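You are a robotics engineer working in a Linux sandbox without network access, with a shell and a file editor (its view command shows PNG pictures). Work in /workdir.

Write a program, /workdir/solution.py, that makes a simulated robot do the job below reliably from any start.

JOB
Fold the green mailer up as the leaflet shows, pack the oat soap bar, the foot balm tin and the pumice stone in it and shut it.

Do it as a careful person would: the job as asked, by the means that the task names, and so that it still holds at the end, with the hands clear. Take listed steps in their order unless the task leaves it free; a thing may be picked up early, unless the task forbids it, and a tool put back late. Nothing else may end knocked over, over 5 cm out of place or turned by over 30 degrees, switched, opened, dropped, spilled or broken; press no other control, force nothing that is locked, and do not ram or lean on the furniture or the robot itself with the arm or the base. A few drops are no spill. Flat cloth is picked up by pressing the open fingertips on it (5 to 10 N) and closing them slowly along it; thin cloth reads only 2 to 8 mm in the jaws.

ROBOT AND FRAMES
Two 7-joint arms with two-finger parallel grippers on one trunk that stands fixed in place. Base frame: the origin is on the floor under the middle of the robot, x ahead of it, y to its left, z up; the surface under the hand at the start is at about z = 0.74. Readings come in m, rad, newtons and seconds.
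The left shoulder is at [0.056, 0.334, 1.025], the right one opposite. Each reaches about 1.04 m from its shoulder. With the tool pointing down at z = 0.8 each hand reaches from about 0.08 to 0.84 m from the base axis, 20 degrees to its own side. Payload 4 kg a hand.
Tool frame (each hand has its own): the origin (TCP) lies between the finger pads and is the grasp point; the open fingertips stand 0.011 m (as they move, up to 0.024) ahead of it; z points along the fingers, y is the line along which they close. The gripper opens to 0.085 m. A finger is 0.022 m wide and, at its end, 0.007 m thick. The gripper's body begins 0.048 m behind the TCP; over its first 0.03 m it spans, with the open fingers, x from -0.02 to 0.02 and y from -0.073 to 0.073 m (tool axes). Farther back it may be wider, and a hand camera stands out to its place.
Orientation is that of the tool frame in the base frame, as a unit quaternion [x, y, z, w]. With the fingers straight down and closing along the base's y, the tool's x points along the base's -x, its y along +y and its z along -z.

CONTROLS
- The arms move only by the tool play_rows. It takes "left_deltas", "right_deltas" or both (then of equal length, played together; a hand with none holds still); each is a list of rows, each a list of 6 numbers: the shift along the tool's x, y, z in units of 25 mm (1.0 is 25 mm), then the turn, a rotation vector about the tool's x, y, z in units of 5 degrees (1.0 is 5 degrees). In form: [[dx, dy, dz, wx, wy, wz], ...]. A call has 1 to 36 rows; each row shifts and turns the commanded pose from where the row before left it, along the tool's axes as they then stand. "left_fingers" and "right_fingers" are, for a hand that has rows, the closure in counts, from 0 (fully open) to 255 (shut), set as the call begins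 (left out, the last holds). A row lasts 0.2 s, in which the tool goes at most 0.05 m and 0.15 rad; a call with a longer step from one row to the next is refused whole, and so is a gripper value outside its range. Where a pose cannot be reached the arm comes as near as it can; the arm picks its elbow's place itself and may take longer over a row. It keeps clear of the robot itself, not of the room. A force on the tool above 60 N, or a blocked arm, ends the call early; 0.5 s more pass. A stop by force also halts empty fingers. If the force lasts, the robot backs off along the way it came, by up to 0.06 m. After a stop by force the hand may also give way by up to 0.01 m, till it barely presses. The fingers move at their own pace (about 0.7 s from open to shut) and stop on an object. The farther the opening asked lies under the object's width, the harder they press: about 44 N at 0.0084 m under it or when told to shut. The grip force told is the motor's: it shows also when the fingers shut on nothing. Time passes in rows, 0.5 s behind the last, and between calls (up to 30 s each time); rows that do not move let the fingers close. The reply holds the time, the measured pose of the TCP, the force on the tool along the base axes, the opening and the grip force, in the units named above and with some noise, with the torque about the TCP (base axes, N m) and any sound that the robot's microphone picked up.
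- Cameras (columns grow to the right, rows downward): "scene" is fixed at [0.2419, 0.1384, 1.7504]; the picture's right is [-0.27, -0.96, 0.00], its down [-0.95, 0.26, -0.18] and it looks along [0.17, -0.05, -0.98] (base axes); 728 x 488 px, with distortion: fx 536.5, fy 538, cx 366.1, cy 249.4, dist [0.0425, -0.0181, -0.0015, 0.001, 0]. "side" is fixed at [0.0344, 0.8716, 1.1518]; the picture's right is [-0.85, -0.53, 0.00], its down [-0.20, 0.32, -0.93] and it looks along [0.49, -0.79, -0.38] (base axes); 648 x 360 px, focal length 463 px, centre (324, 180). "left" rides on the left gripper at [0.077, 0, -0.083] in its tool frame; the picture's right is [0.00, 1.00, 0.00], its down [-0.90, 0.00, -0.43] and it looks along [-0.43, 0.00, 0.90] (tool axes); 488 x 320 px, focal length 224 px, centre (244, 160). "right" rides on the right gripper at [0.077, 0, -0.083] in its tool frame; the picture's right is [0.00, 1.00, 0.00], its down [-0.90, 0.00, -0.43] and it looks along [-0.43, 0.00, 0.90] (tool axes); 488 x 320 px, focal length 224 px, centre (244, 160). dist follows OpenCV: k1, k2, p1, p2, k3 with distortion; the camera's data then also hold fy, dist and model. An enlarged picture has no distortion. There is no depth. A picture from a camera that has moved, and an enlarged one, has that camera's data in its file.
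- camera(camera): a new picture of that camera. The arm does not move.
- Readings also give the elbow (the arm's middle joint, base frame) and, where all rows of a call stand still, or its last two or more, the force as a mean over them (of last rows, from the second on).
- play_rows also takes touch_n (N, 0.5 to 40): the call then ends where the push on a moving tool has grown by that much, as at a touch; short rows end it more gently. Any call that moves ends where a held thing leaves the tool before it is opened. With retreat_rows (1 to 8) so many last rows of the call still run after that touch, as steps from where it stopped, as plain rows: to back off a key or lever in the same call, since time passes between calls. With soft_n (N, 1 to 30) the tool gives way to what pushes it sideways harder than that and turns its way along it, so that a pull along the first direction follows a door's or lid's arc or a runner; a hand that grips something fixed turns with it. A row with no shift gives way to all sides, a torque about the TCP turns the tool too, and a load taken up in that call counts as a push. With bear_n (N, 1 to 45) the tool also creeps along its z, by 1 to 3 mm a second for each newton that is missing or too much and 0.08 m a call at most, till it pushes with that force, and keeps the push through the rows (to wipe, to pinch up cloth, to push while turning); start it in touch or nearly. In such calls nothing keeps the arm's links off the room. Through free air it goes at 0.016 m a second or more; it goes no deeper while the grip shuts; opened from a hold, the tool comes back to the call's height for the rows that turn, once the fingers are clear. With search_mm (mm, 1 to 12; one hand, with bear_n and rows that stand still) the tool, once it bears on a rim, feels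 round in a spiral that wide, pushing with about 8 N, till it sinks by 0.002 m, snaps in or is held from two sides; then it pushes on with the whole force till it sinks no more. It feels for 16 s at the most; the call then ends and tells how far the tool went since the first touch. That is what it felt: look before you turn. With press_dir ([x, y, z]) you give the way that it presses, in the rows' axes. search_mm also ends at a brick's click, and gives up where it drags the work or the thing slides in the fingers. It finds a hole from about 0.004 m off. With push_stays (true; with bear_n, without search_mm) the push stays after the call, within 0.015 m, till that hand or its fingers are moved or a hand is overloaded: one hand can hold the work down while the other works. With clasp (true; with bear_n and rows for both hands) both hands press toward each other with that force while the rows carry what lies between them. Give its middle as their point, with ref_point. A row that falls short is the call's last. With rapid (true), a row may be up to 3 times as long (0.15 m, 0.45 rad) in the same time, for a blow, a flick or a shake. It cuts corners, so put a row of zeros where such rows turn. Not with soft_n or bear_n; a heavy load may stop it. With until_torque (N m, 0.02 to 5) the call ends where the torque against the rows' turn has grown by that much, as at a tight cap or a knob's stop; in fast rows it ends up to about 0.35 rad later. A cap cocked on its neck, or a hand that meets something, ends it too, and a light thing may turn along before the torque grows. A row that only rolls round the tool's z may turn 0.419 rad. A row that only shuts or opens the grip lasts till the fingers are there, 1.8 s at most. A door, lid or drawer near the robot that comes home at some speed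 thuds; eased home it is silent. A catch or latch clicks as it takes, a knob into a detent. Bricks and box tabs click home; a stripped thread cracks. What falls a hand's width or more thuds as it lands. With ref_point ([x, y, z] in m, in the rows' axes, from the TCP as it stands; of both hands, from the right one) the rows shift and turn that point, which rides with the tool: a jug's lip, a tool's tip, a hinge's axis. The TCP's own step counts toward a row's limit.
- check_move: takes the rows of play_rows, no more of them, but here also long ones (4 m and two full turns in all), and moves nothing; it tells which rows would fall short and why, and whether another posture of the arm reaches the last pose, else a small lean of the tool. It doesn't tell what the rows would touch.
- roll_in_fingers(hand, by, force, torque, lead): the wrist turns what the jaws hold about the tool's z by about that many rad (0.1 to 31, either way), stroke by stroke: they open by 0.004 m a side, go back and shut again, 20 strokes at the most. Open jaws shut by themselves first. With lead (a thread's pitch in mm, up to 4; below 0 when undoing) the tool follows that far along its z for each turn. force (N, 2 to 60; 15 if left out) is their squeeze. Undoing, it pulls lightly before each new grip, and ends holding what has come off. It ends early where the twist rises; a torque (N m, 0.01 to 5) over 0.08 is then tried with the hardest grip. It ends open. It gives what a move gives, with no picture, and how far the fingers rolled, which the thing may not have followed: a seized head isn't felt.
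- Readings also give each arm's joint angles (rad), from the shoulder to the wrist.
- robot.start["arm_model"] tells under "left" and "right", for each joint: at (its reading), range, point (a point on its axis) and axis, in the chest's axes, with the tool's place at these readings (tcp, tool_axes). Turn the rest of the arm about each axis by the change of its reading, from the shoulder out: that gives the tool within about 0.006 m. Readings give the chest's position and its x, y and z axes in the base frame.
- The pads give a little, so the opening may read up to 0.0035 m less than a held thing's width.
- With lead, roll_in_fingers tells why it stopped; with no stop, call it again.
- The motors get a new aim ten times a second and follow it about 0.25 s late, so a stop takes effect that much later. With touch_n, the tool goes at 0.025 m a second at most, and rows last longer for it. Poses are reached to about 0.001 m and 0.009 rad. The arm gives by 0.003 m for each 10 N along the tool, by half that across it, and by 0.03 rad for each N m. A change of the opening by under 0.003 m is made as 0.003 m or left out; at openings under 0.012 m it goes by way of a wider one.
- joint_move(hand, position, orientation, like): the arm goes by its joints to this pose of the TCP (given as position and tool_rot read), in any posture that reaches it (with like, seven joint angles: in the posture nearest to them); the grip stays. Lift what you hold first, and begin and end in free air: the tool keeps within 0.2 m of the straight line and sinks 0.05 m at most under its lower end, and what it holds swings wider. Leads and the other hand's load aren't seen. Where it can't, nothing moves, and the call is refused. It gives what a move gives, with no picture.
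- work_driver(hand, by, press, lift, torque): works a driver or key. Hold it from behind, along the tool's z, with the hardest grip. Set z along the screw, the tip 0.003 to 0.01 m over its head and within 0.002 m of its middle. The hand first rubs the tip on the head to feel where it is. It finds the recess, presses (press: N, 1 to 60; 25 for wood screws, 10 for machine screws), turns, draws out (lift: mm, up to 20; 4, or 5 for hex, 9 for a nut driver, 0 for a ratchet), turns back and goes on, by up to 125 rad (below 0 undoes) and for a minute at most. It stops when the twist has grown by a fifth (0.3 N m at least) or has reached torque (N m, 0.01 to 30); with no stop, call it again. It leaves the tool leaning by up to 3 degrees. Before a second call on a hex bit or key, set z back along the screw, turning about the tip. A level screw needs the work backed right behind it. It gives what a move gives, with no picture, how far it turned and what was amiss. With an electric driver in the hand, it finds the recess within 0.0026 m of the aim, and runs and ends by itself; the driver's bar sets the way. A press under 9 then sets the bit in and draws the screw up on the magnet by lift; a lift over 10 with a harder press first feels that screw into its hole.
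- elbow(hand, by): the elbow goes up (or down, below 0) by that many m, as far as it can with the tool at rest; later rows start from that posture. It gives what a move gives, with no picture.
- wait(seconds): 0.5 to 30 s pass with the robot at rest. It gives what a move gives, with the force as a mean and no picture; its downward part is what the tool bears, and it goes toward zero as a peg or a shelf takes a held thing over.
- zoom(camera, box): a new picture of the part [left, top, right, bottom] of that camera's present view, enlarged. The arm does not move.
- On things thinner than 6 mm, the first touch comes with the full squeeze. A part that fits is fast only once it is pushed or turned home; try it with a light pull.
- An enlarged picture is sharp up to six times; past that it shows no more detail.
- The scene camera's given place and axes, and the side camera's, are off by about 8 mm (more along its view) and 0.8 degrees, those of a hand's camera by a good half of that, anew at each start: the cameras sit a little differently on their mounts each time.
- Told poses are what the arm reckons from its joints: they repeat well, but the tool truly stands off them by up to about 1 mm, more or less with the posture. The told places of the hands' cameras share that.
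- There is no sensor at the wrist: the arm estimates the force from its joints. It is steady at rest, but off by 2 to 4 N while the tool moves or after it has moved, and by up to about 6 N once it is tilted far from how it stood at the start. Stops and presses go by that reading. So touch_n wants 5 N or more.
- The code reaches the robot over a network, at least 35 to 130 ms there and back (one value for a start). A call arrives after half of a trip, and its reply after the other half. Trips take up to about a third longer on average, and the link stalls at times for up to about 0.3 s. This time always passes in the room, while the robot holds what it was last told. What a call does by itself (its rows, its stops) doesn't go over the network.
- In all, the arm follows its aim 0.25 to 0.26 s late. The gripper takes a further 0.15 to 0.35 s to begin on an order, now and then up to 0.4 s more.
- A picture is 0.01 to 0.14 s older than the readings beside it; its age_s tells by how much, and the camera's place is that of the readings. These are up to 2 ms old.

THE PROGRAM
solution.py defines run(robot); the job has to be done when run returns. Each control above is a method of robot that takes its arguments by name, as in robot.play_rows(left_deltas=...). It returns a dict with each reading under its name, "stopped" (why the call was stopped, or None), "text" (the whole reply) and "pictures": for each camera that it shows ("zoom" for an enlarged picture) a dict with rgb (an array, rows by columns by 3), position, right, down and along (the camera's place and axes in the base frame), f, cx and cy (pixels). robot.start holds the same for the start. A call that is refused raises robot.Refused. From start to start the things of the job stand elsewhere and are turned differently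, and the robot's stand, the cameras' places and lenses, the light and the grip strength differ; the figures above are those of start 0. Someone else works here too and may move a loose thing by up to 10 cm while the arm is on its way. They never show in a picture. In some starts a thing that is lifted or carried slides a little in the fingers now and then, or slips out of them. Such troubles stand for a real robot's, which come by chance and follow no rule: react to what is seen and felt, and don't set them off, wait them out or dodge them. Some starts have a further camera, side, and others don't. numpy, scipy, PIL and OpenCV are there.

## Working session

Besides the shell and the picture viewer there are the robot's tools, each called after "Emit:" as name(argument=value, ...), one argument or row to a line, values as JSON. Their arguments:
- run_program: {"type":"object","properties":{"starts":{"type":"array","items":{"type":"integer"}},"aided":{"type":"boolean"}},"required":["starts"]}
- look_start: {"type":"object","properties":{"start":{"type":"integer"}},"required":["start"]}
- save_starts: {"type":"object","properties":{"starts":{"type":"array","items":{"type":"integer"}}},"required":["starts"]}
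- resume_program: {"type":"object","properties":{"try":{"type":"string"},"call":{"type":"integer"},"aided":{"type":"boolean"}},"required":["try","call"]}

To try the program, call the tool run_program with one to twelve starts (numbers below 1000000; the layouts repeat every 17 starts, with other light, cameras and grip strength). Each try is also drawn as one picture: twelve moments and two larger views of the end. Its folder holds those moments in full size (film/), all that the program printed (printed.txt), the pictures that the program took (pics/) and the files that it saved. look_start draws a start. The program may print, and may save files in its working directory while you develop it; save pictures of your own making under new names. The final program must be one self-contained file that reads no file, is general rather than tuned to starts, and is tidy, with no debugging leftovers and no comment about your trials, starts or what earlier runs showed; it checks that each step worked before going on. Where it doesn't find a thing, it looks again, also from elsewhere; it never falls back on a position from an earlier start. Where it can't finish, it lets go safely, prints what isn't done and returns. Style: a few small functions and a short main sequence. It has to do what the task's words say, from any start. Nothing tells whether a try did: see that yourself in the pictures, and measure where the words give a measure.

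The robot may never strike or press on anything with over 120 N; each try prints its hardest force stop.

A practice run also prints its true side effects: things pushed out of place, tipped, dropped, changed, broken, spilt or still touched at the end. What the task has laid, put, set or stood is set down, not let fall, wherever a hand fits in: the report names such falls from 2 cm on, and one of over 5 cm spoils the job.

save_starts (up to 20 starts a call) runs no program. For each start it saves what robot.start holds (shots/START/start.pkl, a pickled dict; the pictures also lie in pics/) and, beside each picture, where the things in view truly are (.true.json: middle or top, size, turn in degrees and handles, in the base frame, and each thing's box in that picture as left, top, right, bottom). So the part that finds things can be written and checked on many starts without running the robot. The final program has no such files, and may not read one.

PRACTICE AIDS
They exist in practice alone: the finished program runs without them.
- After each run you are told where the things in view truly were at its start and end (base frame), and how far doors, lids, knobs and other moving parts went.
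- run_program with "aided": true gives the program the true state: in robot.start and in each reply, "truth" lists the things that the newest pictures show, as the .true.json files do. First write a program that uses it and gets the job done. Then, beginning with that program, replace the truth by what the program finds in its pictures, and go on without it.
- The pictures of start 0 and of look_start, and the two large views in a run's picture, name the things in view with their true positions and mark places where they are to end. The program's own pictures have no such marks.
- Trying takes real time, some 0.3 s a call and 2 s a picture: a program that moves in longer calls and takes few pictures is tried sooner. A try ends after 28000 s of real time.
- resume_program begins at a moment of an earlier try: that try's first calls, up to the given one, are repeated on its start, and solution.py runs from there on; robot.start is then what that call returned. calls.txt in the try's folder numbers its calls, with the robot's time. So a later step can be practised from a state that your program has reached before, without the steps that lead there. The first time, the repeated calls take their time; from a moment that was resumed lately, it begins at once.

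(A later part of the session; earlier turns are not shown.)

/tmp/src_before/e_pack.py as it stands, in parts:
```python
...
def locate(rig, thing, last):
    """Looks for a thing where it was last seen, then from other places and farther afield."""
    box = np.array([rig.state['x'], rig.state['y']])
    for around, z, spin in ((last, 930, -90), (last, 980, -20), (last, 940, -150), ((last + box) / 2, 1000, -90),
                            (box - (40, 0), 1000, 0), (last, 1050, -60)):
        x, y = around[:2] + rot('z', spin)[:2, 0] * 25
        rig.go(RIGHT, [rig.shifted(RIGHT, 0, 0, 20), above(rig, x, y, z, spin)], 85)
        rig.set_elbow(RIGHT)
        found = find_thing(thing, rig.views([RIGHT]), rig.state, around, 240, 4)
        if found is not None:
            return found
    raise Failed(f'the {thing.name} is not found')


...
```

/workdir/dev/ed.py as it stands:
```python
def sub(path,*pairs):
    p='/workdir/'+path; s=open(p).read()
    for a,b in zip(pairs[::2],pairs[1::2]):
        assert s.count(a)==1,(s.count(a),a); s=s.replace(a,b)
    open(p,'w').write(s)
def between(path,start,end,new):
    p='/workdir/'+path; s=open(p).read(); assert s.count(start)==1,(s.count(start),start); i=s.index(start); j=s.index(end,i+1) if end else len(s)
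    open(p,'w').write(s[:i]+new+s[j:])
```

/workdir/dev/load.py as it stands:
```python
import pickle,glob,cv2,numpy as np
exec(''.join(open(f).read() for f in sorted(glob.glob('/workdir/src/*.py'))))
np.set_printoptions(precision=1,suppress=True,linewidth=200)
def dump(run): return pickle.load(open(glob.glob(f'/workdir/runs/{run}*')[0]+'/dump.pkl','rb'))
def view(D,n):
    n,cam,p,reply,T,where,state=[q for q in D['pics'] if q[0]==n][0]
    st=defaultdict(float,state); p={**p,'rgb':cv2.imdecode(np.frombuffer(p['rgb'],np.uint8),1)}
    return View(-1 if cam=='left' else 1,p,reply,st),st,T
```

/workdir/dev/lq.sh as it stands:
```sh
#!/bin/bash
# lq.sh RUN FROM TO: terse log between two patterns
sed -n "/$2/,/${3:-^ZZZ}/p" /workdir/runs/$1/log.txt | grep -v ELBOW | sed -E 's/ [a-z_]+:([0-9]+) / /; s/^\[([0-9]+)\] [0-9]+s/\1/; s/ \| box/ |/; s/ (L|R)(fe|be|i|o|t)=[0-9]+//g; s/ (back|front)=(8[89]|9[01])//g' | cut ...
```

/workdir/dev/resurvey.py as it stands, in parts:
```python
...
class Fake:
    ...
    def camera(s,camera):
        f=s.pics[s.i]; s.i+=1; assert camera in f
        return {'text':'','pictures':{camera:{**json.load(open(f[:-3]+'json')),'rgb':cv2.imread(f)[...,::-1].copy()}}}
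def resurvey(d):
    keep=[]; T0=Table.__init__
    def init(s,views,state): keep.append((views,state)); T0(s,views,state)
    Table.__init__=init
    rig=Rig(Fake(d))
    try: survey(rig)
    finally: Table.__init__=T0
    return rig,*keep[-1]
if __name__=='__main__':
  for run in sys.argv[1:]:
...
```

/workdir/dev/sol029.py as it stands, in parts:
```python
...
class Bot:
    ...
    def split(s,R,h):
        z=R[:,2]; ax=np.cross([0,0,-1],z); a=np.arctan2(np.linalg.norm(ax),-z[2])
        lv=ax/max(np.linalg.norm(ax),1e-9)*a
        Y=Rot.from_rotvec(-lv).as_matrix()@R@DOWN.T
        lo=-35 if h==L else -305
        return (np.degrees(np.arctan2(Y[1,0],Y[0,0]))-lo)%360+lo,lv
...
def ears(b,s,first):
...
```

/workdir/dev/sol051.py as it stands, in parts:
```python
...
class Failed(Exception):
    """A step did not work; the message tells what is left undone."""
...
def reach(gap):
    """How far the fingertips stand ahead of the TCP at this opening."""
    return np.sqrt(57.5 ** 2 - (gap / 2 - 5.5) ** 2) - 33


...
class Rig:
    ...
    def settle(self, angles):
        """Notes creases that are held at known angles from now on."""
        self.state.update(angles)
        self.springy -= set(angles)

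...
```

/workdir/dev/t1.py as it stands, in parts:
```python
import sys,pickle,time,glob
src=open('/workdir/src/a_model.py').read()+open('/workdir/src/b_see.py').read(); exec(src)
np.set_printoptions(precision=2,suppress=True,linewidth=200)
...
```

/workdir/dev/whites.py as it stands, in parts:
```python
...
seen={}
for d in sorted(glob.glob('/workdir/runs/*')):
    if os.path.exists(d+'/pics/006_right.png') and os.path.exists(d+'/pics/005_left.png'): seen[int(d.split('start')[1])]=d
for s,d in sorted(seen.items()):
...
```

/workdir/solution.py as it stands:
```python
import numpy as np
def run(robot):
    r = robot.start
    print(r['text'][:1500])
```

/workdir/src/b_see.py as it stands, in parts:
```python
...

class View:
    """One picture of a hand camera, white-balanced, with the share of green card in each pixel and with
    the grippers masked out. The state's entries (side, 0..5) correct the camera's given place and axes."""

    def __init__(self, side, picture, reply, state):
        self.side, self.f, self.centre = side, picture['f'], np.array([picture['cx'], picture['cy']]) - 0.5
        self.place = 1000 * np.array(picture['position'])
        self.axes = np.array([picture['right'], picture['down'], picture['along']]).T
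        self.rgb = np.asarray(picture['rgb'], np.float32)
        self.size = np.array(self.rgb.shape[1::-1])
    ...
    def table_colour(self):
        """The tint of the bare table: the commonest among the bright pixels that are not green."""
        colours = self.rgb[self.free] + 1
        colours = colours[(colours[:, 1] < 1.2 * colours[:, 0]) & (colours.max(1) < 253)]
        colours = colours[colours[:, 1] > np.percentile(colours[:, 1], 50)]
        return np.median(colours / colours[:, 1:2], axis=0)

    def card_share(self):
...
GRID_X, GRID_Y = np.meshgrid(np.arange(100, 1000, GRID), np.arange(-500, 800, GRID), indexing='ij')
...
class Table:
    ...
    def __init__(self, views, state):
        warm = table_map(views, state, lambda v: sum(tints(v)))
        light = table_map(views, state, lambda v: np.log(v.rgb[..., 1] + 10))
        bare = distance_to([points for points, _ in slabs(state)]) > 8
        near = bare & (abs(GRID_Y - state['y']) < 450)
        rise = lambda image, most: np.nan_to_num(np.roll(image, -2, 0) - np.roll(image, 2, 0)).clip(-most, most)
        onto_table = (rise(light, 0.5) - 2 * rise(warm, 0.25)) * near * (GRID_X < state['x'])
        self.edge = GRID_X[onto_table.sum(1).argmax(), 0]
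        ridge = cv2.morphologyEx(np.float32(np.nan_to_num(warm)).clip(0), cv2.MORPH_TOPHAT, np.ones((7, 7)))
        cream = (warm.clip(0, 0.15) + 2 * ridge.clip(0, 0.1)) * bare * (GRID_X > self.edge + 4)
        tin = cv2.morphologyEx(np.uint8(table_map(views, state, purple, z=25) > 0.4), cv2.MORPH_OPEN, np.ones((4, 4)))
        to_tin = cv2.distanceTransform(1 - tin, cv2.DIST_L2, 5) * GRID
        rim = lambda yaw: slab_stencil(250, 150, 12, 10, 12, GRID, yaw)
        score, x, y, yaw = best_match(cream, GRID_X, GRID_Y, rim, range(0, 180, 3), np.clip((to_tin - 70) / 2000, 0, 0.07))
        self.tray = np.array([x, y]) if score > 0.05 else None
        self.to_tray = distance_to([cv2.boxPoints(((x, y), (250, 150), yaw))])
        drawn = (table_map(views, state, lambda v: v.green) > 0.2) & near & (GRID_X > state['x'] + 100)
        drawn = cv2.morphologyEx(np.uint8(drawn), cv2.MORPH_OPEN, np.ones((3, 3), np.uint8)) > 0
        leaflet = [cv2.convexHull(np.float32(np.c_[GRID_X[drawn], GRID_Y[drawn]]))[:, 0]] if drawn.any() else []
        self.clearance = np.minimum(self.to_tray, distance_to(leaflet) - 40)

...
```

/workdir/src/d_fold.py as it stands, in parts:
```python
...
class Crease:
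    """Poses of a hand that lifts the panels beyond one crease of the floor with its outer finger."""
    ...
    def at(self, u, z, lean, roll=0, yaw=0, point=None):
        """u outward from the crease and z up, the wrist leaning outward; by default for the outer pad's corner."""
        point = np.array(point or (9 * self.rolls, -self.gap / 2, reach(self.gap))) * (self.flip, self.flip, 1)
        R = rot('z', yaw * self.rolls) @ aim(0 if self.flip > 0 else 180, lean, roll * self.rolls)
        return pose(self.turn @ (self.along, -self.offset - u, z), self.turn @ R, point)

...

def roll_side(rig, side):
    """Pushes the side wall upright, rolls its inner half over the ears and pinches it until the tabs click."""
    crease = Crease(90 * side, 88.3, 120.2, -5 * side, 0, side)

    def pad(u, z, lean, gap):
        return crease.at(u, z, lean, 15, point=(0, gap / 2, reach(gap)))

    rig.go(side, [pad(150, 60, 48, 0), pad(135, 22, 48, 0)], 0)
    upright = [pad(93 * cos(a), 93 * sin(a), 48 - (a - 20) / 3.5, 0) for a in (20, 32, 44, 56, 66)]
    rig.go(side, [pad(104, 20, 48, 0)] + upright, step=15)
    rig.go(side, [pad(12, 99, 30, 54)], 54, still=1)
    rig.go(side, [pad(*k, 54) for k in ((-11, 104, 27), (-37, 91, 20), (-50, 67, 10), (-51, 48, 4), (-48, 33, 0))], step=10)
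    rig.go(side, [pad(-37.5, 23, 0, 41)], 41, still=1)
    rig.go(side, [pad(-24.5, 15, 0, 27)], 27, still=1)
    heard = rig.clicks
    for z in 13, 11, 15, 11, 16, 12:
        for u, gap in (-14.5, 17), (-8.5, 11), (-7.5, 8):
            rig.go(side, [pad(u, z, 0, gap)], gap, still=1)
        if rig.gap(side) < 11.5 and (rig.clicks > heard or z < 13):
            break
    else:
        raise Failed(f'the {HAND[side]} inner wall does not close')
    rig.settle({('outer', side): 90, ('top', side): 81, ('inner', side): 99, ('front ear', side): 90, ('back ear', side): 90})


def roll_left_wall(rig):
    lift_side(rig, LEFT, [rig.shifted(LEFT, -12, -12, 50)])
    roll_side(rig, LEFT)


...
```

```bash
cd /workdir && python3 - <<'E'
import sys; sys.path.insert(0,'dev')
from ed import sub
sub('src/b_see.py','''        """The tint of the bare table: the commonest among the bright pixels that are not green."""
        colours = self.rgb[self.free] + 1
        colours = colours[(colours[:, 1] < 1.2 * colours[:, 0]) & (colours.max(1) < 253)]
        colours = colours[colours[:, 1] > np.percentile(colours[:, 1], 50)]
        return np.median(colours / colours[:, 1:2], axis=0)
''','''        """The tint of the bare table. The card's tint tells it roughly, also where the table is overexposed."""
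        colours = cv2.blur(self.rgb, (3, 3))[self.free] + 1
        colours = colours[(colours[:, 1] > 0.5 * np.percentile(colours[:, 1], 90)) & (colours.max(1) < 250)]
        tint = colours / colours[:, 1:2]
        rough = np.median(np.vstack([tint[tint[:, 0] < 0.8], [CARD] * 100]), axis=0) / CARD
        return np.median(np.vstack([tint[abs(tint - rough).max(1) < 0.05], [rough] * 3000]), axis=0)
''','''class View:
''','''CARD = (0.68, 1, 0.76)


class View:
''')
E
python3 dev/whites.py | sed -E 's/ green [0-9]+//g' | cut -c1-140
```

```text
  0 | w [1.03 0.90] tab [190 182 162] [1.04 0.89] [0.68 0.74] | w [0.99 0.93] tab [215 216 199] [1.00 0.93] [0.68 0.74]
  1 | w [0.96 1.03] tab [228 236 240] [0.96 1.03] [0.68 0.77] | w [1.00 0.93] tab [208 208 192] [1.00 0.93] [0.68 0.76]
  2 | w [1.00 0.91] tab [190 189 172] [1.01 0.91] [0.68 0.75] | w [1.06 0.90] tab [205 194 174] [1.06 0.90] [0.68 0.75]
  3 | w [0.99 0.95] tab [197 199 187] [0.99 0.95] [0.67 0.76] | w [0.97 0.95] tab [203 208 197] [0.98 0.95] [0.67 0.76]
  4 | w [0.99 0.95] tab [218 219 206] [1.00 0.94] [0.68 0.76] | w [0.98 0.96] tab [166 167 159] [0.99 0.95] [0.67 0.76]
  5 | w [1.01 0.96] tab [237 234 222] [1.01 0.95] [0.70 0.75] | w [1.04 0.92] tab [254 246 224] [1.03 0.92] [0.69 0.77]
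  7 | w [0.97 0.99] tab [244 250 246] [0.98 0.99] [0.68 0.78] | w [0.98 0.99] tab [237 241 236] [0.98 0.99] [0.67 0.77]
  8 | w [1.00 0.95] tab [213 212 201] [1.01 0.95] [0.68 0.76] | w [0.96 0.97] tab [231 239 230] [0.98 0.97] [0.68 0.77]
  9 | w [1.04 0.99] tab [213 202 196] [1.05 0.97] [0.68 0.75] | w [1.04 0.93] tab [202 194 178] [1.04 0.92] [0.68 0.75]
 10 | w [0.99 1.01] tab [236 237 238] [1.00 1.01] [0.69 0.78] | w [1.00 1.00] tab [238 237 235] [1.00 1.00] [0.68 0.77]
 11 | w [1.02 0.94] tab [196 192 179] [1.02 0.94] [0.68 0.76] | w [1.00 0.96] tab [210 209 199] [1.00 0.95] [0.68 0.76]
 12 | w [1.02 0.91] tab [209 204 186] [1.02 0.91] [0.68 0.75] | w [0.99 0.92] tab [221 221 200] [1.00 0.91] [0.68 0.76]
 13 | w [1.06 0.89] tab [242 227 201] [1.06 0.88] [0.69 0.76] | w [1.03 0.91] tab [225 216 195] [1.04 0.90] [0.69 0.76]
 14 | w [0.99 0.92] tab [249 249 231] [1.00 0.93] [0.70 0.77] | w [1.00 0.92] tab [223 222 203] [1.00 0.92] [0.69 0.76]
 15 | w [1.00 0.92] tab [235 234 216] [1.00 0.93] [0.68 0.76] | w [1.01 0.92] tab [205 202 185] [1.02 0.92] [0.68 0.76]
 16 | w [1.03 0.95] tab [205 199 189] [1.03 0.95] [0.68 0.76] | w [1.05 0.92] tab [225 213 194] [1.05 0.91] [0.68 0.76]
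 19 | w [1.00 0.96] tab [192 191 182] [1.00 0.95] [0.68 0.76] | w [0.98 0.98] tab [213 218 211] [0.98 0.97] [0.68 0.76]
 22 | w [1.00 0.98] tab [208 207 204] [1.00 0.98] [0.69 0.77] | w [1.09 0.92] tab [237 216 199] [1.09 0.92] [0.69 0.77]
 23 | w [1.01 0.95] tab [241 238 226] [1.01 0.95] [0.68 0.77] | w [0.99 0.94] tab [207 208 196] [0.99 0.94] [0.68 0.76]
 24 | w [1.02 0.94] tab [238 233 216] [1.02 0.93] [0.68 0.76] | w [0.99 0.97] tab [201 202 194] [0.99 0.96] [0.68 0.77]
 25 | w [0.96 1.02] tab [209 217 221] [0.96 1.02] [0.68 0.78] | w [0.97 1.01] tab [239 244 243] [0.98 1.00] [0.68 0.78]
 27 | w [1.03 0.89] tab [242 235 210] [1.03 0.90] [0.70 0.76] | w [1.05 0.89] tab [247 235 208] [1.05 0.89] [0.70 0.76]
101 | w [1.01 0.95] tab [211 208 196] [1.02 0.95] [0.68 0.76] | w [0.97 0.96] tab [195 201 192] [0.97 0.96] [0.68 0.76]
102 | w [0.96 1.00] tab [195 201 197] [0.97 0.98] [0.68 0.76] | w [0.98 0.96] tab [202 204 194] [0.99 0.96] [0.67 0.76]
103 | w [0.92 0.97] tab [176 189 182] [0.93 0.97] [0.67 0.76] | w [1.00 0.94] tab [195 194 180] [1.01 0.93] [0.67 0.75]
105 | w [0.99 0.95] tab [190 192 182] [0.99 0.95] [0.68 0.77] | w [1.02 0.93] tab [253 247 231] [1.02 0.94] [0.68 0.77]
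106 | w [0.98 1.02] tab [186 189 191] [0.98 1.01] [0.68 0.77] | w [0.98 1.03] tab [206 209 214] [0.98 1.02] [0.68 0.78]
107 | w [0.93 0.96] tab [169 182 175] [0.93 0.96] [0.67 0.76] | w [1.02 0.93] tab [201 198 184] [1.02 0.93] [0.67 0.75]
108 | w [1.03 0.94] tab [214 208 195] [1.03 0.94] [0.68 0.76] | w [1.03 0.94] tab [202 196 184] [1.03 0.94] [0.67 0.75]
109 | w [1.02 0.94] tab [201 193 178] [1.04 0.93] [0.68 0.74] | w [1.03 0.94] tab [212 204 190] [1.04 0.93] [0.68 0.75]
110 | w [1.01 0.99] tab [204 201 198] [1.01 0.99] [0.67 0.76] | w [0.97 0.98] tab [191 194 186] [0.98 0.97] [0.66 0.76]
111 | w [1.02 0.98] tab [221 217 211] [1.02 0.98] [0.68 0.77] | w [0.95 1.00] tab [193 201 199] [0.96 0.99] [0.67 0.77]
112 | w [1.02 0.94] tab [211 208 193] [1.02 0.93] [0.68 0.76] | w [1.03 0.94] tab [197 190 175] [1.03 0.93] [0.68 0.76]
113 | w [0.99 0.94] tab [202 205 193] [0.98 0.94] [0.67 0.76] | w [0.99 0.93] tab [198 199 185] [0.99 0.93] [0.67 0.76]
114 | w [0.98 0.94] tab [208 211 199] [0.98 0.94] [0.67 0.76] | w [1.02 0.93] tab [207 201 185] [1.03 0.93] [0.67 0.76]
115 | w [0.97 0.95] tab [222 229 214] [0.98 0.94] [0.68 0.77] | w [0.98 0.94] tab [255 255 244] [1.00 0.96] [0.68 0.77]
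116 | w [0.98 0.96] tab [204 208 198] [0.98 0.95] [0.68 0.75] | w [1.00 0.93] tab [225 224 207] [1.00 0.93] [0.69 0.75]
117 | w [1.01 0.94] tab [255 254 240] [1.00 0.94] [0.70 0.76] | w [0.99 0.97] tab [198 198 190] [1.00 0.97] [0.69 0.75]
118 | w [1.02 0.96] tab [220 214 201] [1.02 0.96] [0.68 0.76] | w [1.01 0.97] tab [207 204 195] [1.01 0.96] [0.68 0.76]
119 | w [1.00 0.99] tab [219 219 217] [1.00 0.99] [0.69 0.78] | w [0.99 0.99] tab [241 242 239] [1.00 0.99] [0.69 0.78]
120 | w [0.96 0.95] tab [215 218 201] [0.97 0.93] [0.68 0.75] | w [1.01 0.92] tab [255 254 242] [1.00 0.95] [0.68 0.75]
121 | w [1.02 0.93] tab [184 178 163] [1.03 0.91] [0.68 0.74] | w [1.05 0.92] tab [207 196 178] [1.05 0.91] [0.68 0.74]
122 | w [1.01 0.94] tab [232 229 215] [1.01 0.94] [0.70 0.77] | w [1.04 0.92] tab [255 255 243] [1.00 0.96] [0.69 0.77]
124 | w [0.93 1.02] tab [217 234 238] [0.93 1.01] [0.67 0.77] | w [0.96 1.00] tab [205 213 210] [0.96 1.00] [0.67 0.77]
125 | w [1.00 1.00] tab [183 183 182] [1.00 1.00] [0.67 0.76] | w [0.95 0.98] tab [175 183 178] [0.95 0.98] [0.67 0.76]
126 | w [0.95 1.00] tab [215 225 222] [0.96 0.99] [0.68 0.76] | w [0.93 1.02] tab [165 177 179] [0.94 1.02] [0.68 0.76]
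127 | w [1.05 0.95] tab [154 146 137] [1.06 0.94] [0.67 0.75] | w [1.03 0.97] tab [243 234 222] [1.04 0.96] [0.68 0.76]
128 | w [0.92 0.99] tab [181 195 192] [0.93 0.98] [0.68 0.76] | w [0.98 0.96] tab [229 234 222] [0.98 0.96] [0.68 0.77]
```

```bash
cd /workdir && cat > dev/trayall.py <<'E'
import sys
sys.argv=sys.argv[:1]+sys.argv[1:]
GAIN=float(sys.argv[1]); WHICH=[int(a) for a in sys.argv[2:]]
src=open('/workdir/dev/resurvey.py').read().split("if __name__")[0].replace("cv2.imread(f)[...,::-1].copy()","np.uint8((cv2.imread(f)[...,::-1]*GAIN).clip(0,255))")
exec(src)
from multiprocessing import Pool
seen={}
for d in sorted(glob.glob('/workdir/runs/*')):
    if os.path.exists(d+'/pics/016_right.png') and os.path.exists(d+'/pics/005_left.png'): seen[int(d.split('start')[1])]=d
bm=best_match; LAST=[]
def best_match(votes,x,y,st,yaws,handicap=0):
    r=bm(votes,x,y,st,yaws,handicap)
    if not np.isscalar(handicap):
        far=np.hypot(x-r[1],y-r[2])>140
        LAST[:]=[r,bm(votes,x,y,st,yaws,handicap+1.0*~far)]
    return r
def one(s):
    cv2.setNumThreads(1)
    try: rig,views,st=resurvey(seen[s]); o='ok'
    except Exception as e: o=repr(e)[:30]; rig=None
    a,b=LAST
    return f'{s:3} L{s%17:2} {o} {a[0]:.3f} {a[1]:.0f},{a[2]:.0f},{a[3]} next {b[0]:.3f} {b[1]:.0f},{b[2]:.0f} edge {rig and rig.table.edge}'
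with Pool(6) as p:
    for l in p.map(one,WHICH or sorted(seen,key=lambda s:(s%17,s))): print(l)
E
nproc; time python3 dev/trayall.py 1
```

```text
2
  0 L 0 ok 0.162 392,-124,0 next 0.021 532,-128 edge 228.0
102 L 0 ok 0.175 392,-124,177 next 0.029 532,-128 edge 224.0
119 L 0 ok 0.174 392,-124,0 next 0.037 532,-128 edge 224.0
  1 L 1 ok 0.186 412,-32,162 next 0.032 280,16 edge 220.0
  2 L 2 ok 0.177 440,-132,21 next 0.037 576,-80 edge 220.0
 19 L 2 ok 0.166 440,-132,21 next 0.034 572,-84 edge 224.0
121 L 2 ok 0.179 440,-132,21 next 0.035 572,-84 edge 224.0
  3 L 3 ok 0.120 620,-192,150 next 0.041 504,752 edge 372.0
105 L 3 ok 0.094 616,-192,150 next 0.034 696,-76 edge 372.0
122 L 3 ok 0.071 624,-192,150 next 0.059 504,756 edge 372.0
  4 L 4 ok 0.192 444,-48,168 next 0.027 304,-20 edge 280.0
106 L 4 ok 0.153 444,-48,168 next 0.018 304,-20 edge 276.0
 22 L 5 ok 0.127 392,-224,174 next 0.023 384,-364 edge 220.0
107 L 5 ok 0.135 392,-224,171 next 0.033 428,724 edge 220.0
124 L 5 ok 0.143 392,-224,171 next 0.024 432,724 edge 224.0
 23 L 6 ok 0.171 440,-164,6 next 0.029 580,-152 edge 272.0
108 L 6 ok 0.188 440,-164,6 next 0.037 580,-152 edge 272.0
125 L 6 ok 0.145 440,-164,6 next 0.033 592,724 edge 272.0
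  8 L 8 ok 0.209 488,-136,177 next 0.035 348,-132 edge 324.0
 25 L 8 ok 0.173 488,-140,177 next 0.039 584,724 edge 324.0
110 L 8 ok 0.178 488,-140,177 next 0.027 348,-132 edge 324.0
127 L 8 ok 0.188 488,-136,177 next 0.033 348,-128 edge 324.0
 27 L10 ok 0.120 524,-128,0 next 0.040 520,12 edge 324.0
 11 L11 ok 0.178 432,-140,177 next 0.031 572,-144 edge 224.0
113 L11 ok 0.132 432,-140,177 next 0.034 508,720 edge 224.0
 12 L12 ok 0.169 456,-180,153 next 0.032 584,-240 edge 276.0
114 L12 ok 0.168 456,-180,156 next 0.026 584,-240 edge 276.0
115 L13 ok 0.119 528,-88,15 next 0.043 464,40 edge 324.0
 14 L14 ok 0.159 392,-128,21 next 0.035 524,-76 edge 224.0
116 L14 ok 0.174 392,-128,21 next 0.040 524,-76 edge 224.0
101 L16 ok 0.171 408,-64,171 next 0.024 548,-84 edge 224.0
118 L16 ok 0.194 408,-64,174 next 0.033 400,76 edge 220.0
real	0m27.609s
user	0m53.622s
sys	0m0.694s
```

```bash
cd /workdir && python3 - <<'E'
import sys; sys.path.insert(0,'dev')
from ed import sub
sub('src/b_see.py','''* bare * (GRID_X > self.edge + 4)
''','''* bare * (GRID_X > self.edge + 4) * (GRID_Y < 400)
''','if score > 0.05 else None','if score > 0.02 else None')
E
python3 dev/trayall.py 1 122 105 115 27 22; python3 dev/trayall.py 1.1 122 105 115 27 22 119 25;  python3 dev/trayall.py 1.25 122 105 115 27 22 119 25
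```

```text
122 L 3 ok 0.071 624,-192,150 next 0.044 476,-164 edge 372.0
105 L 3 ok 0.094 616,-192,150 next 0.034 696,-76 edge 372.0
115 L13 ok 0.119 528,-88,15 next 0.043 464,40 edge 324.0
 27 L10 ok 0.120 524,-128,0 next 0.040 520,12 edge 324.0
 22 L 5 ok 0.127 392,-224,174 next 0.023 384,-364 edge 220.0
122 L 3 ok 0.050 612,-232,150 next 0.034 624,-92 edge 372.0
105 L 3 ok 0.071 640,-260,60 next 0.049 588,-128 edge 372.0
115 L13 ok 0.088 528,-88,15 next 0.018 468,40 edge 324.0
 27 L10 ok 0.079 524,-128,0 next 0.047 716,-132 edge 324.0
 22 L 5 ok 0.096 396,-224,174 next 0.012 376,-364 edge 220.0
119 L 0 ok 0.157 392,-124,0 next 0.029 532,-128 edge 224.0
 25 L 8 ok 0.100 488,-140,177 next 0.000 488,712 edge 324.0
122 L 3 ok 0.049 612,-232,150 next 0.034 624,-92 edge 372.0
105 L 3 ok 0.054 608,-232,147 next 0.034 716,-140 edge 372.0
115 L13 ok 0.054 528,-88,15 next 0.005 624,28 edge 324.0
 27 L10 ok 0.066 456,-428,0 next 0.045 524,-172 edge 324.0
 22 L 5 ok 0.072 392,-216,177 next 0.006 260,-164 edge 220.0
119 L 0 ok 0.114 396,-124,177 next 0.008 256,-120 edge 224.0
 25 L 8 ok 0.044 488,-140,177 next 0.000 488,760 edge 324.0
```

```bash
cd /workdir && python3 - <<'E'
import sys; sys.path.insert(0,'dev')
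from ed import sub
sub('src/b_see.py','''        ridge = cv2.morphologyEx(np.float32(np.nan_to_num(warm)).clip(0), cv2.MORPH_TOPHAT, np.ones((7, 7)))
        cream = (warm.clip(0, 0.15) + 2 * ridge.clip(0, 0.1)) * bare * (GRID_X > self.edge + 4) * (GRID_Y < 400)
''','''        lines = lambda image: cv2.morphologyEx(np.float32(np.nan_to_num(image)), cv2.MORPH_TOPHAT, np.ones((7, 7))).clip(0, 0.1)
        cream = (warm.clip(0, 0.15) + 2 * lines(warm.clip(0)) + lines(-light)) * bare * (GRID_X > self.edge + 4) * (GRID_Y < 400)
''')
E
python3 dev/trayall.py 1 122 105 115 27 22 0 1 2 4 23 8 11 12 14 101; python3 dev/trayall.py 1.1 122 105 115 27 22 119 25;  python3 dev/trayall.py 1.25 122 105 115 27 22 119 25
```

```text
122 L 3 ok 0.088 640,-256,60 next 0.057 476,-160 edge 372.0
105 L 3 ok 0.088 636,-256,57 next 0.063 588,-124 edge 372.0
115 L13 ok 0.127 528,-88,15 next 0.068 464,40 edge 324.0
 27 L10 ok 0.110 524,-128,0 next 0.065 520,12 edge 324.0
 22 L 5 ok 0.106 396,-224,174 next 0.029 384,-364 edge 220.0
  0 L 0 ok 0.152 392,-124,0 next 0.030 924,272 edge 228.0
  1 L 1 ok 0.160 412,-32,162 next 0.044 460,100 edge 220.0
  2 L 2 ok 0.162 440,-132,21 next 0.034 572,-84 edge 220.0
  4 L 4 ok 0.167 448,-48,168 next 0.037 460,92 edge 280.0
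 23 L 6 ok 0.163 440,-164,6 next 0.024 580,-152 edge 272.0
  8 L 8 ok 0.198 488,-136,177 next 0.041 484,4 edge 324.0
 11 L11 ok 0.152 432,-140,177 next 0.022 572,-144 edge 224.0
 12 L12 ok 0.144 460,-180,153 next 0.014 408,-428 edge 276.0
 14 L14 ok 0.142 392,-128,21 next 0.048 352,8 edge 224.0
101 L16 ok 0.158 412,-64,171 next 0.020 400,76 edge 224.0
122 L 3 ok 0.069 588,-224,57 next 0.059 708,-136 edge 372.0
105 L 3 ok 0.090 640,-260,60 next 0.061 584,-128 edge 372.0
115 L13 ok 0.105 528,-88,15 next 0.043 468,40 edge 324.0
 27 L10 ok 0.084 576,-176,90 next 0.062 716,-136 edge 324.0
 22 L 5 ok 0.085 440,-272,84 next 0.071 344,-168 edge 220.0
119 L 0 ok 0.161 392,-124,0 next 0.035 408,16 edge 224.0
 25 L 8 ok 0.089 488,-140,177 next 0.005 456,-428 edge 324.0
122 L 3 ok 0.064 612,-232,150 next 0.045 624,-92 edge 372.0
105 L 3 ok 0.069 608,-232,147 next 0.047 716,-140 edge 372.0
115 L13 ok 0.077 528,-88,15 next 0.027 456,-428 edge 324.0
 27 L10 ok 0.087 456,-428,0 next 0.063 576,-176 edge 324.0
 22 L 5 ok 0.080 396,-216,174 next 0.019 264,-168 edge 220.0
119 L 0 ok 0.130 396,-124,177 next 0.028 404,16 edge 224.0
 25 L 8 ok 0.046 488,-140,177 next 0.008 456,-428 edge 324.0
```

```bash
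cd /workdir && python3 - <<'E'
import sys; sys.path.insert(0,'dev')
from ed import sub
sub('src/b_see.py','''        lines = lambda image: cv2.morphologyEx(np.float32(np.nan_to_num(image)), cv2.MORPH_TOPHAT, np.ones((7, 7))).clip(0, 0.1)
        cream = (warm.clip(0, 0.15) + 2 * lines(warm.clip(0)) + lines(-light)) * bare * (GRID_X > self.edge + 4) * (GRID_Y < 400)
''','''        ridge = cv2.morphologyEx(np.float32(np.nan_to_num(warm)).clip(0), cv2.MORPH_TOPHAT, np.ones((7, 7)))
        cream = (warm.clip(0, 0.15) + 2 * ridge.clip(0, 0.1)) * bare * (GRID_X > self.edge + 4) * (GRID_Y < 400)
''')
sub('src/e_pack.py','''        x, y = around[:2] + rot('z', spin)[:2, 0] * 25
''','''        x, y = (around[:2] + rot('z', spin)[:2, 0] * 25).clip((280, -400), (700, 220))
''')
E
cat dev/rolls.py; python3 dev/rolls.py 049 042 2>&1 | cut -c1-220
```

```text
import sys,glob,re
for d in sorted(sum((glob.glob(f'/workdir/runs/{a}*') for a in sys.argv[1:]),[])):
    try: L=open(d+'/log.txt').read()
    except Exception: continue
    o=d.split('_start')[0][-3:]+'_'+d.split('_start')[1].ljust(3)
    for step,S,nxt in ('roll_left_wall','L','roll_right_wall'),('roll_right_wall','R','finish_box'):
        m=re.search(f'== {step}(.*?)(== {nxt}|$)',L,re.S)
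        if not m: break
        ls=[l for l in m[1].split('\n') if 'roll_side' in l or 'click' in l][3:]; o+=' |'
        fb=[l for l in ls if 'front=' in l and 'back=' in l]
        if fb: o+=f" f{re.search(r'front=(\d+)',fb[-1])[1]} b{re.search(r'back=(\d+)',fb[-1])[1]}"
        for l in ls:
            if 'click' in l: o+='*'*l.count('click'); continue
            t=re.search(S+r't=(\d+)',l); g=re.search(r' g(\d+)/(\d+)',l); o+=f" {t[1] if t else '?'}"+(f'/{g[2]}N' if int(g[1])<11 else '')
    m=re.search(r'== finish_box(.*?)(== |$)',L,re.S)
    if m: o+=' | fin '+str(m[1].count('click'))
    if '|' in o: print(o)
042_103 | 99 99 99 80 70/5N 72/8N 78 79 80/24N | 5 99 99 98 71/12N 79 81/7N** | fin 0
042_105 | 82 83 84 79 70/18N 72/12N 72 72 73/3N | 79 82 82 78 71/2N 71 72/4N 71 71 72/4N | fin 4
049_111 | f90 b89 99 99 99 79 72/8N 72/8N 77 78 79/23N | 85 85 86 76 70/6N 70/6N 71 72 73/25N | fin 4
049_112 | f90 b89 99 99 99 83 71 76/5N 79 80 80/4N** | 100 99 99 83 81/1N** 81/0N 82/4N | fin 0
049_113 | f91 b88 99 99 99 80 80/1N** 81/13N | 99 99 99 83 81/2N** 81/5N | fin 0
049_114 | f90 b86 98 98 97 75 70 70 71/8N 76 77 78/6N | 81 82 83 76 73 74 74/24N 74 74 75/22N | fin 4
049_115 | f91 b87 99 99 99 86 73 71/13N 78 78 80/3N | 83 84 85 80 70 73/2N 74 74 75/4N | fin 4
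049_116 | f90 b86 99 99 99 86 76 70/14N 77 78/1N 79/12N | 5 99 99 99 88 75 80/2N** | fin 0
049_117 | f89 b88 99 99 99 81 70 74/7N 78 79 80/25N** | 100 99 98 83 82** 82 82/5N | fin 0
049_118 | f89 b87 99 99 99 72/9N 80 81/7N** | 99 99 98 79 82** 82 83/25N | fin 0
```

```bash
cd /workdir && W=210 dev/lq.sh 049_start114 "== roll_left_wall" "== hold_lid" | cut -c1-200
```

```text
== roll_left_wall
129 |l [-197,-9,92] F[3,0,-2] g66/0 | 443,216,-91 back=86
   LOOK[132] err -0.3,0.0,0.2 q0.98 0.2s/85/89/90/90 back=85/86 front=92/90
133 |l [-196,-9,30] F[1,0,1] g66/0 |r [87,11,16] F[0,-1,-2] g3/34 | 442,215,-91 TILT7 back=86
134 |l [-165,-9,30] F[0,0,-2] g66/0 | 443,215,-91 TILT7
135 |r [85,11,15] F[0,0,-1] g3/34 | 443,216,-91
136 |l [-210,-9,106] F[1,0,0] g66/0 | 443,216,-91 back=86
   LOOK[138] err 1.5,-0.5,0.2 q0.99 0.4s/82/83 Li=-3/1/9/1/90/90 back=85/86 front=96/90
139 |l [-223,-5,23] F[0,0,-1] g0/29 | 443,216,-91 back=86
140 |l [-127,-6,86] F[-1,0,-1] g0/28 | 442,216,-90
141 |l [-124,-6,86] F[1,0,0] g54/0 | 442,216,-90
142 |l [-68,-5,35] F[0,1,4] g54/1 | 442,216,-90 back=86
143 |l [-71,-5,25] F[2,1,2] g41/1 | 442,217,-90 back=86
144 |l [-77,-5,16] F[1,0,3] g27/1 | 443,216,-91
145 |l [-84,-5,15] F[0,0,6] g17/8 | 443,217,-91
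146 |l [-86,-6,14] F[1,0,3] g13/5 | 443,217,-91
    > stopped in row 2 (left hand): the held thing left the tool; the commanded pose is now the measured one
147 |l [-86,-5,14] F[1,-1,5] g12/3 | 444,216,-91
148 |l [-86,-5,13] F[-1,0,5] g10/8 | 444,216,-91
149 |l [-83,-5,12] F[-1,1,2] g17/0 | 443,216,-91
150 |l [-85,-5,11] F[0,1,2] g11/0 | 443,216,-91
151 |l [-86,-5,11] F[-1,1,0] g10/6 | 443,216,-91
== roll_right_wall
152 |r [83,12,16] F[0,-1,-1] g24/0 | 443,215,-91
153 |r [88,-32,77] F[0,0,-1] g24/0 | 443,215,-91 back=83
154 |r [196,-9,91] F[1,1,-3] g66/0 | 442,215,-91 back=83
   LOOK[157] err 0.2,1.5,0.1 q0.98 0.2s/81/79 back=82/83/89
158 |l [-86,-6,12] F[0,0,1] g9/6 |r [196,-9,30] F[1,-1,-2] g66/0 | 442,215,-91 TILT6 back=83
159 |r [165,-9,31] F[3,1,-3] g66/0 | 442,215,-91 TILT7
160 |l [-84,-6,12] F[-1,-1,2] g9/6 | 442,214,-91 front=83
161 |r [210,-8,106] F[1,1,-2] g66/0 | 442,215,-91 back=83 front=83
   LOOK[163] err 1.3,1.3,0.2 q0.97 0.4s/81/79/1/8/1 back=82/83/83
164 |r [223,-6,23] F[2,1,-2] g0/28 | 442,214,-91 back=83 front=83
165 |r [126,-5,86] F[4,0,-3] g0/27 | 442,214,-91 front=83
166 |r [124,-6,87] F[2,1,-2] g54/0 | 442,215,-91
167 |r [68,-6,36] F[-1,-1,3] g54/0 | 443,214,-91 front=83
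168 |r [72,-5,25] F[-1,-1,2] g41/1 | 443,214,-91 front=83
169 |r [77,-5,17] F[-1,-1,2] g28/1 | 443,214,-91 front=83
170 |r [82,-6,15] F[-3,-1,-1] g17/3 | 443,213,-91 front=83
171 |r [86,-6,14] F[-2,0,0] g14/0 | 442,214,-91 front=83
    > stopped in row 2 (right hand): the held thing left the tool; the commanded pose is now the measured one
172 |r [85,-5,13] F[-1,-1,0] g11/1 | 443,214,-91 front=83
173 |r [84,-5,13] F[0,0,-1] g9/24 | 443,214,-91 front=83
174 |r [82,-5,12] F[2,0,0] g17/0 | 443,215,-91 front=83
175 |r [85,-5,11] F[0,1,-1] g12/1 | 443,214,-91 front=83
176 |r [84,-5,11] F[0,0,0] g9/22 | 443,214,-91 front=83
== finish_box
177 |l [-85,-6,16] F[1,0,1] g10/5 |r [85,-5,15] F[0,0,-1] g9/22 | 443,214,-91 front=83
178 |l [-85,-6,15] F[1,-1,2] g9/5 |r [84,-5,15] F[-2,0,-2] g9/22 | 442,211,-90 front=83
179 |l [-86,-6,15] F[-1,-2,2] g22/0 |r [85,-5,16] F[2,-1,-1] g22/0 | 443,212,-90 front=83
180 |l [-86,-27,90] F[0,-1,1] g22/0 |r [85,-26,91] F[1,0,-2] g22/0 | 443,212,-90
   LOOK[182] err 0.1,0.6,0.2 q0.83 0.2s 
183 |r [84,1,66] F[0,0,-1] g0/28 | 443,212,-90
184 |r [82,0,63] F[1,-2,14] g0/30 | 443,212,-90
    > heard: click, click
185 |r [82,0,63] F[1,-2,18] g0/29 | 443,212,-90
186 |r [82,0,62] F[2,-2,23] g0/29 | 443,212,-90
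187 |r [82,0,62] F[2,-2,26] g0/29 | 443,212,-90
188 |r [85,0,100] F[0,0,-1] g0/28 | 442,210,-90
189 |l [-84,0,66] F[0,-1,2] g0/31 | 442,210,-90
190 |l [-83,0,63] F[0,-4,23] g0/28 | 442,210,-90
    > heard: click, click
191 |l [-83,0,63] F[-1,-4,31] g0/29 | 442,210,-90
192 |l [-84,0,100] F[0,0,1] g0/31 | 442,212,-90
== hold_lid
```

```bash
cd /workdir && python3 - <<'E'
import sys; sys.path.insert(0,'dev')
from ed import sub
s=open('src/d_fold.py').read()
a=s.index('def roll_side('); b=s.index('def roll_left_wall(')
s=s[:a]+'''def astride(side, u, z, gap, lean=0):
    """The inner pad's tip so far outward from a side wall's crease and so high."""
    return Crease(90 * side, 88.3, 120.2, -5 * side, 0, side).at(u, z, lean, 15, point=(0, gap / 2, reach(gap)))


def roll_side(rig, side):
    """Pushes the side wall upright and rolls its inner half over the ears."""
    rig.go(side, [astride(side, 150, 60, 0, 48), astride(side, 135, 22, 0, 48)], 0)
    upright = [astride(side, 93 * cos(a), 93 * sin(a), 0, 48 - (a - 20) / 3.5) for a in (20, 32, 44, 56, 66)]
    rig.go(side, [astride(side, 104, 20, 0, 48)] + upright, step=15)
    rig.go(side, [astride(side, 12, 99, 54, 30)], 54, still=1)
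    over = (-11, 104, 27), (-37, 91, 20), (-50, 67, 10), (-51, 48, 4), (-48, 33, 0)
    rig.go(side, [astride(side, u, z, 54, lean) for u, z, lean in over], step=10)
    latch(rig, side)


def latch(rig, side):
    """The jaws pinch the double wall and slide down it, which draws the inner half's tabs into their slots."""
    heard = rig.clicks
    for u, z, gap in (-37.5, 28, 41), (-24.5, 24, 27):
        rig.go(side, [astride(side, u, z, gap)], gap, still=1)
    for depth in 9, 7, 5, 5:
        for u, gap in (-14.5, 17), (-8.5, 11), (-7.5, 8):
            rig.go(side, [astride(side, u, 22, gap)], gap, still=1)
        rig.go(side, [astride(side, -7.5, depth, 8)], step=4, still=1)
        if rig.clicks > heard:
            break
        rig.go(side, gap=14, still=1)
    else:
        raise Failed(f'the {HAND[side]} inner wall does not click')
    rig.go(side, [astride(side, -7.5, 12, 8)])
    rig.settle({('outer', side): 90, ('top', side): 81, ('inner', side): 99, ('front ear', side): 90, ('back ear', side): 90})


'''+s[b:]
open('src/d_fold.py','w').write(s)
E
cat > dev/x.py <<'E'
def experiment(rig):
    rig.clicks = 0
    latch(rig, LEFT)
E
python3 dev/mk.py exp 049_start114 142 dev/x.py roll_right_wall finish_box
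```

```text
049_start114 call 142
```

Emit:
resume_program(
  try="049_start114",
  call=142,
  aided=true,
)

```text
start 114: the program ran to its end; ended at 256 s after 47 calls; force stops 0; side effects: none; picture: runs/057_start114/film.png
truly, at the start (base frame, m): green mailer middle [0.434, 0.226, 0.741], turned -168.0 degrees; oat soap bar middle [0.384, -0.143, 0.755], turned -115.0 degrees; green mailer inside top [0.435, 0.223, 0.743], turned -168.0 degrees; foot balm tin middle [0.455, -0.176, 0.754], turned -115.0 degrees; pumice stone middle [0.526, -0.209, 0.755], turned -115.0 degrees; gift tray middle [0.455, -0.176, 0.746], turned -115.0 degrees; green mailer back wall middle [0.452, 0.145, 0.741], turned to -0.0 degrees (shut 90.0, open 0.0); green mailer right back ear middle [0.345, 0.124, 0.741], turned to 0.0 degrees (shut 90.0, open 0.0); green mailer lid middle [0.469, 0.066, 0.741], turned to -0.0 degrees (shut 90.0, open 0.0); green mailer right outer wall middle [0.319, 0.202, 0.741], turned to -0.0 degrees (shut 90.0, open 0.0); green mailer left back ear middle [0.558, 0.17, 0.741], turned to 0.0 degrees (shut 90.0, open 0.0); green mailer right lid wing middle [0.373, 0.044, 0.741], turned to 0.0 degrees (shut 90.0, open 0.0); green mailer tuck flap middle [0.485, -0.01, 0.741], turned to -0.0 degrees (shut 90.0, open 0.0); green mailer front wall middle [0.417, 0.307, 0.741], turned to 0.0 degrees (shut 90.0, open 0.0); green mailer right wall top middle [0.288, 0.195, 0.741], turned to -0.0 degrees (shut 90.0, open 0.0); green mailer left outer wall middle [0.549, 0.251, 0.741], turned to -0.0 degrees (shut 90.0, open 0.0)
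truly, at the end (base frame, m): green mailer middle [0.439, 0.21, 0.741], turned -90.0 degrees; oat soap bar middle [0.384, -0.143, 0.755], turned -115.0 degrees; green mailer inside top [0.443, 0.21, 0.743], turned -90.0 degrees; foot balm tin middle [0.455, -0.176, 0.754], turned -115.0 degrees; pumice stone middle [0.526, -0.209, 0.755], turned -115.0 degrees; green mailer right lid wing middle [0.495, 0.112, 0.853], turned to 0.0 degrees (shut 90.0, open 0.0); green mailer left lid wing middle [0.494, 0.308, 0.853], turned to 0.0 degrees (shut 90.0, open 0.0); green mailer left wall top middle [0.439, 0.295, 0.799], turned to 92.9 degrees (shut 90.0, open 0.0); green mailer right wall top middle [0.44, 0.125, 0.799], turned to 91.3 degrees (shut 90.0, open 0.0); green mailer left outer wall middle [0.439, 0.299, 0.771], turned to 89.5 degrees (shut 90.0, open 0.0); green mailer left inner wall middle [0.439, 0.292, 0.771], turned to 86.4 degrees (shut 90.0, open 0.0); green mailer right inner wall middle [0.44, 0.129, 0.771], turned to 87.9 degrees (shut 90.0, open 0.0); green mailer right outer wall middle [0.44, 0.122, 0.771], turned to 89.5 degrees (shut 90.0, open 0.0); green mailer left front ear middle [0.409, 0.295, 0.769], turned to 89.5 degrees (shut 90.0, open 0.0); green mailer right front ear middle [0.409, 0.125, 0.769], turned to 89.5 degrees (shut 90.0, open 0.0); green mailer left back ear middle [0.47, 0.295, 0.769], turned to 89.5 degrees (shut 90.0, open 0.0)
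truly, parts that move: green mailer back wall turns from 90 (shut) to 0 (open) degrees: -0 at the start, -0 to 87.2 on the way, 87.2 at the end; green mailer right back ear turns from 90 (shut) to 0 (open) degrees: 0 at the start, 0 to 158.7 on the way, 89.5 at the end; green mailer lid turns from 90 (shut) to 0 (open) degrees: -0 at the start, -0 to 8.2 on the way, 0.1 at the end; green mailer right outer wall turns from 90 (shut) to 0 (open) degrees: -0 at the start, -0 to 90.4 on the way, 89.5 at the end; green mailer left back ear turns from 90 (shut) to 0 (open) degrees: 0 at the start, 0 to 160.5 on the way, 89.5 at the end; green mailer right lid wing turns from 90 (shut) to 0 (open) degrees: 0 at the start, 0 to 0 on the way, 0 at the end; green mailer tuck flap turns from 90 (shut) to 0 (open) degrees: -0 at the start, -0 to 2.1 on the way, 1.4 at the end; green mailer front wall turns from 90 (shut) to 0 (open) degrees: 0 at the start, 0 to 91.1 on the way, 88.9 at the end
DONE
```

```bash
cd /workdir && cat > dev/lw.sh <<'E'
#!/bin/bash
# terse log of the newest run with wall angles
d=$(ls -d /workdir/runs/* | tail -1); echo $d
grep -v -e ELBOW -e LOOK $d/log.txt | grep -e latch -e '>' -e '==' -e finish -e press_top -e FAIL -e DONE -e CRASH -e experiment | sed -E 's/ [a-z_]+:([0-9]+) / /; s/^\[([0-9]+)\] [0-9]+s/\1/; s/ \| box [-0-9,]+/ |/; s/ (L|R)(fe|be|w)=[0-9]+//g; s/ (lid|tuck)=-?[0-9]+//g' | cut -c1-${W:-130}
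E
chmod +x dev/lw.sh; dev/lw.sh
```

```text
/workdir/runs/057_start114
== experiment
143 |l [-71,-6,30] F[3,1,1] g41/1 | back=86 front=90 Li=37 Lo=90 Lt=98
144 |l [-78,-5,26] F[2,0,2] g28/1 | front=90 Li=55 Lo=90 Lt=97
145 |l [-82,-5,24] F[1,-1,3] g20/13 | front=90 Li=79 Lo=89 Lt=86
146 |l [-85,-6,23] F[0,0,1] g14/0 | front=90 Li=100 Lo=90 Lt=79
    > stopped in row 2 (left hand): the held thing left the tool; the commanded pose is now the measured one
147 |l [-86,-5,22] F[0,-1,1] g11/0 | front=90 Li=100 Lo=90 Lt=79
148 |l [-85,-5,22] F[-1,-2,2] g10/6 | front=90 Li=100 Lo=90 Lt=80
    > heard: click, click
149 |l [-85,-4,13] F[-2,-1,9] g9/6 | front=90 Li=100 Lo=90 Lt=81
150 |l [-85,-5,12] F[-1,-1,1] g10/5 | front=90 Li=100 Lo=90 Lt=81
== roll_right_wall
167 |r [72,-5,29] F[-3,-1,1] g41/1 | front=88 Li=100 Lo=90 Lt=81 Ri=38 Ro=90 Rt=99
168 |r [78,-5,26] F[-3,0,1] g28/1 | front=88 Li=100 Lo=90 Lt=81 Ri=56 Ro=90 Rt=99
169 |r [81,-5,25] F[-4,0,0] g18/4 | front=88 Li=100 Lo=90 Lt=81 Ri=82 Ro=89 Rt=84
170 |r [86,-5,25] F[-4,0,1] g10/4 | Li=100 Lo=90 Lt=81 Ri=107 Ro=90 Rt=73
171 |r [85,-5,25] F[-3,-1,0] g10/6 | Li=100 Lo=90 Lt=81 Ri=105 Ro=90 Rt=76
172 |r [85,-4,17] F[-1,0,10] g10/8 | front=88 Li=100 Lo=90 Lt=81 Ri=100 Ro=90 Rt=81
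    > heard: click, click
173 |r [85,-4,17] F[-3,1,5] g10/7 | front=88 Li=100 Lo=90 Lt=81 Ri=100 Ro=90 Rt=81
== finish_box
174 |l [-85,-6,16] F[3,0,0] g10/5 |r [85,-5,19] F[-3,0,0] g9/7 | front=89 Li=100 Lo=90 Lt=81 Ri=100 Ro=90 Rt=81
175 |l [-85,-5,16] F[3,1,-1] g10/6 |r [85,-5,18] F[-3,0,-2] g10/7 | front=89 Li=100 Lo=90 Lt=81 Ri=100 Ro=90 Rt=81
176 |l [-86,-5,16] F[0,0,0] g22/0 |r [86,-5,17] F[1,-1,-1] g22/0 | front=89 Li=98 Lo=90 Lt=81 Ri=98 Ro=90 Rt=81
177 |l [-85,-26,91] F[-1,-2,2] g22/0 |r [86,-25,94] F[2,0,-1] g22/0 | Li=98 Lo=90 Lt=81 Ri=98 Ro=90 Rt=81
180 |r [85,0,67] F[1,0,1] g0/31 | Li=98 Lo=90 Lt=81 Ri=98 Ro=90 Rt=81
181 |r [84,1,63] F[2,-1,12] g0/29 | Li=98 Lo=90 Lt=81 Ri=98 Ro=90 Rt=81
182 |r [83,0,63] F[2,-1,15] g0/30 | Li=98 Lo=90 Lt=81 Ri=96 Ro=90 Rt=83
183 |r [83,0,63] F[3,-2,19] g0/29 | Li=98 Lo=90 Lt=81 Ri=92 Ro=90 Rt=88
184 |r [83,1,62] F[4,-3,24] g0/30 | Li=98 Lo=90 Lt=81 Ri=88 Ro=90 Rt=92
185 |r [85,0,102] F[0,0,-1] g0/31 | Li=98 Lo=90 Lt=81 Ri=88 Ro=90 Rt=91
186 |l [-84,-1,66] F[-1,-2,1] g0/30 | Li=98 Lo=90 Lt=81 Ri=88 Ro=90 Rt=91
187 |l [-83,0,63] F[0,-5,23] g0/29 | Li=91 Lo=90 Lt=88 Ri=88 Ro=90 Rt=91
188 |l [-82,0,63] F[0,-6,30] g0/29 | Li=86 Lo=90 Lt=94 Ri=88 Ro=90 Rt=91
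189 |l [-84,-1,100] F[0,-1,0] g0/30 | Li=86 Lo=90 Lt=93 Ri=88 Ro=90 Rt=91
DONE
```

```bash
cd /workdir && for r in 049_start115 049_start111 042_start105 049_start116; do grep -n 'roll_side' runs/$r/log.txt | sed -n 4p | cut -c1-100; done; python3 dev/mk.py exp 049_start115 $(grep 'roll_side' runs/049_start115/log.txt | sed -n 4p | sed -E 's/^\[([0-9]+)\].*/\1/') dev/x.py roll_right_wall finish_box
```

```text
111:[132] 202s roll_side:855 |l [-68,-5,34] F[0,1,1] g54/1 | box 467,247,-90 front=91 Lbe=90 Lfe=90 
115:[138] 210s roll_side:855 |l [-67,-6,34] F[3,0,2] g55/1 | box 475,293,-89 front=90 Lbe=90 Lfe=90 
126:[151] 209s roll_side:855 |l [-68,-4,36] F[1,0,4] g54/1 | box 517,218,-87 front=85 Lbe=90 Lfe=90 
105:[124] 191s roll_side:855 |l [-68,-6,36] F[2,2,3] g55/1 | box 452,254,-90 front=90 Lbe=90 Lfe=90 
049_start115 call 132
```

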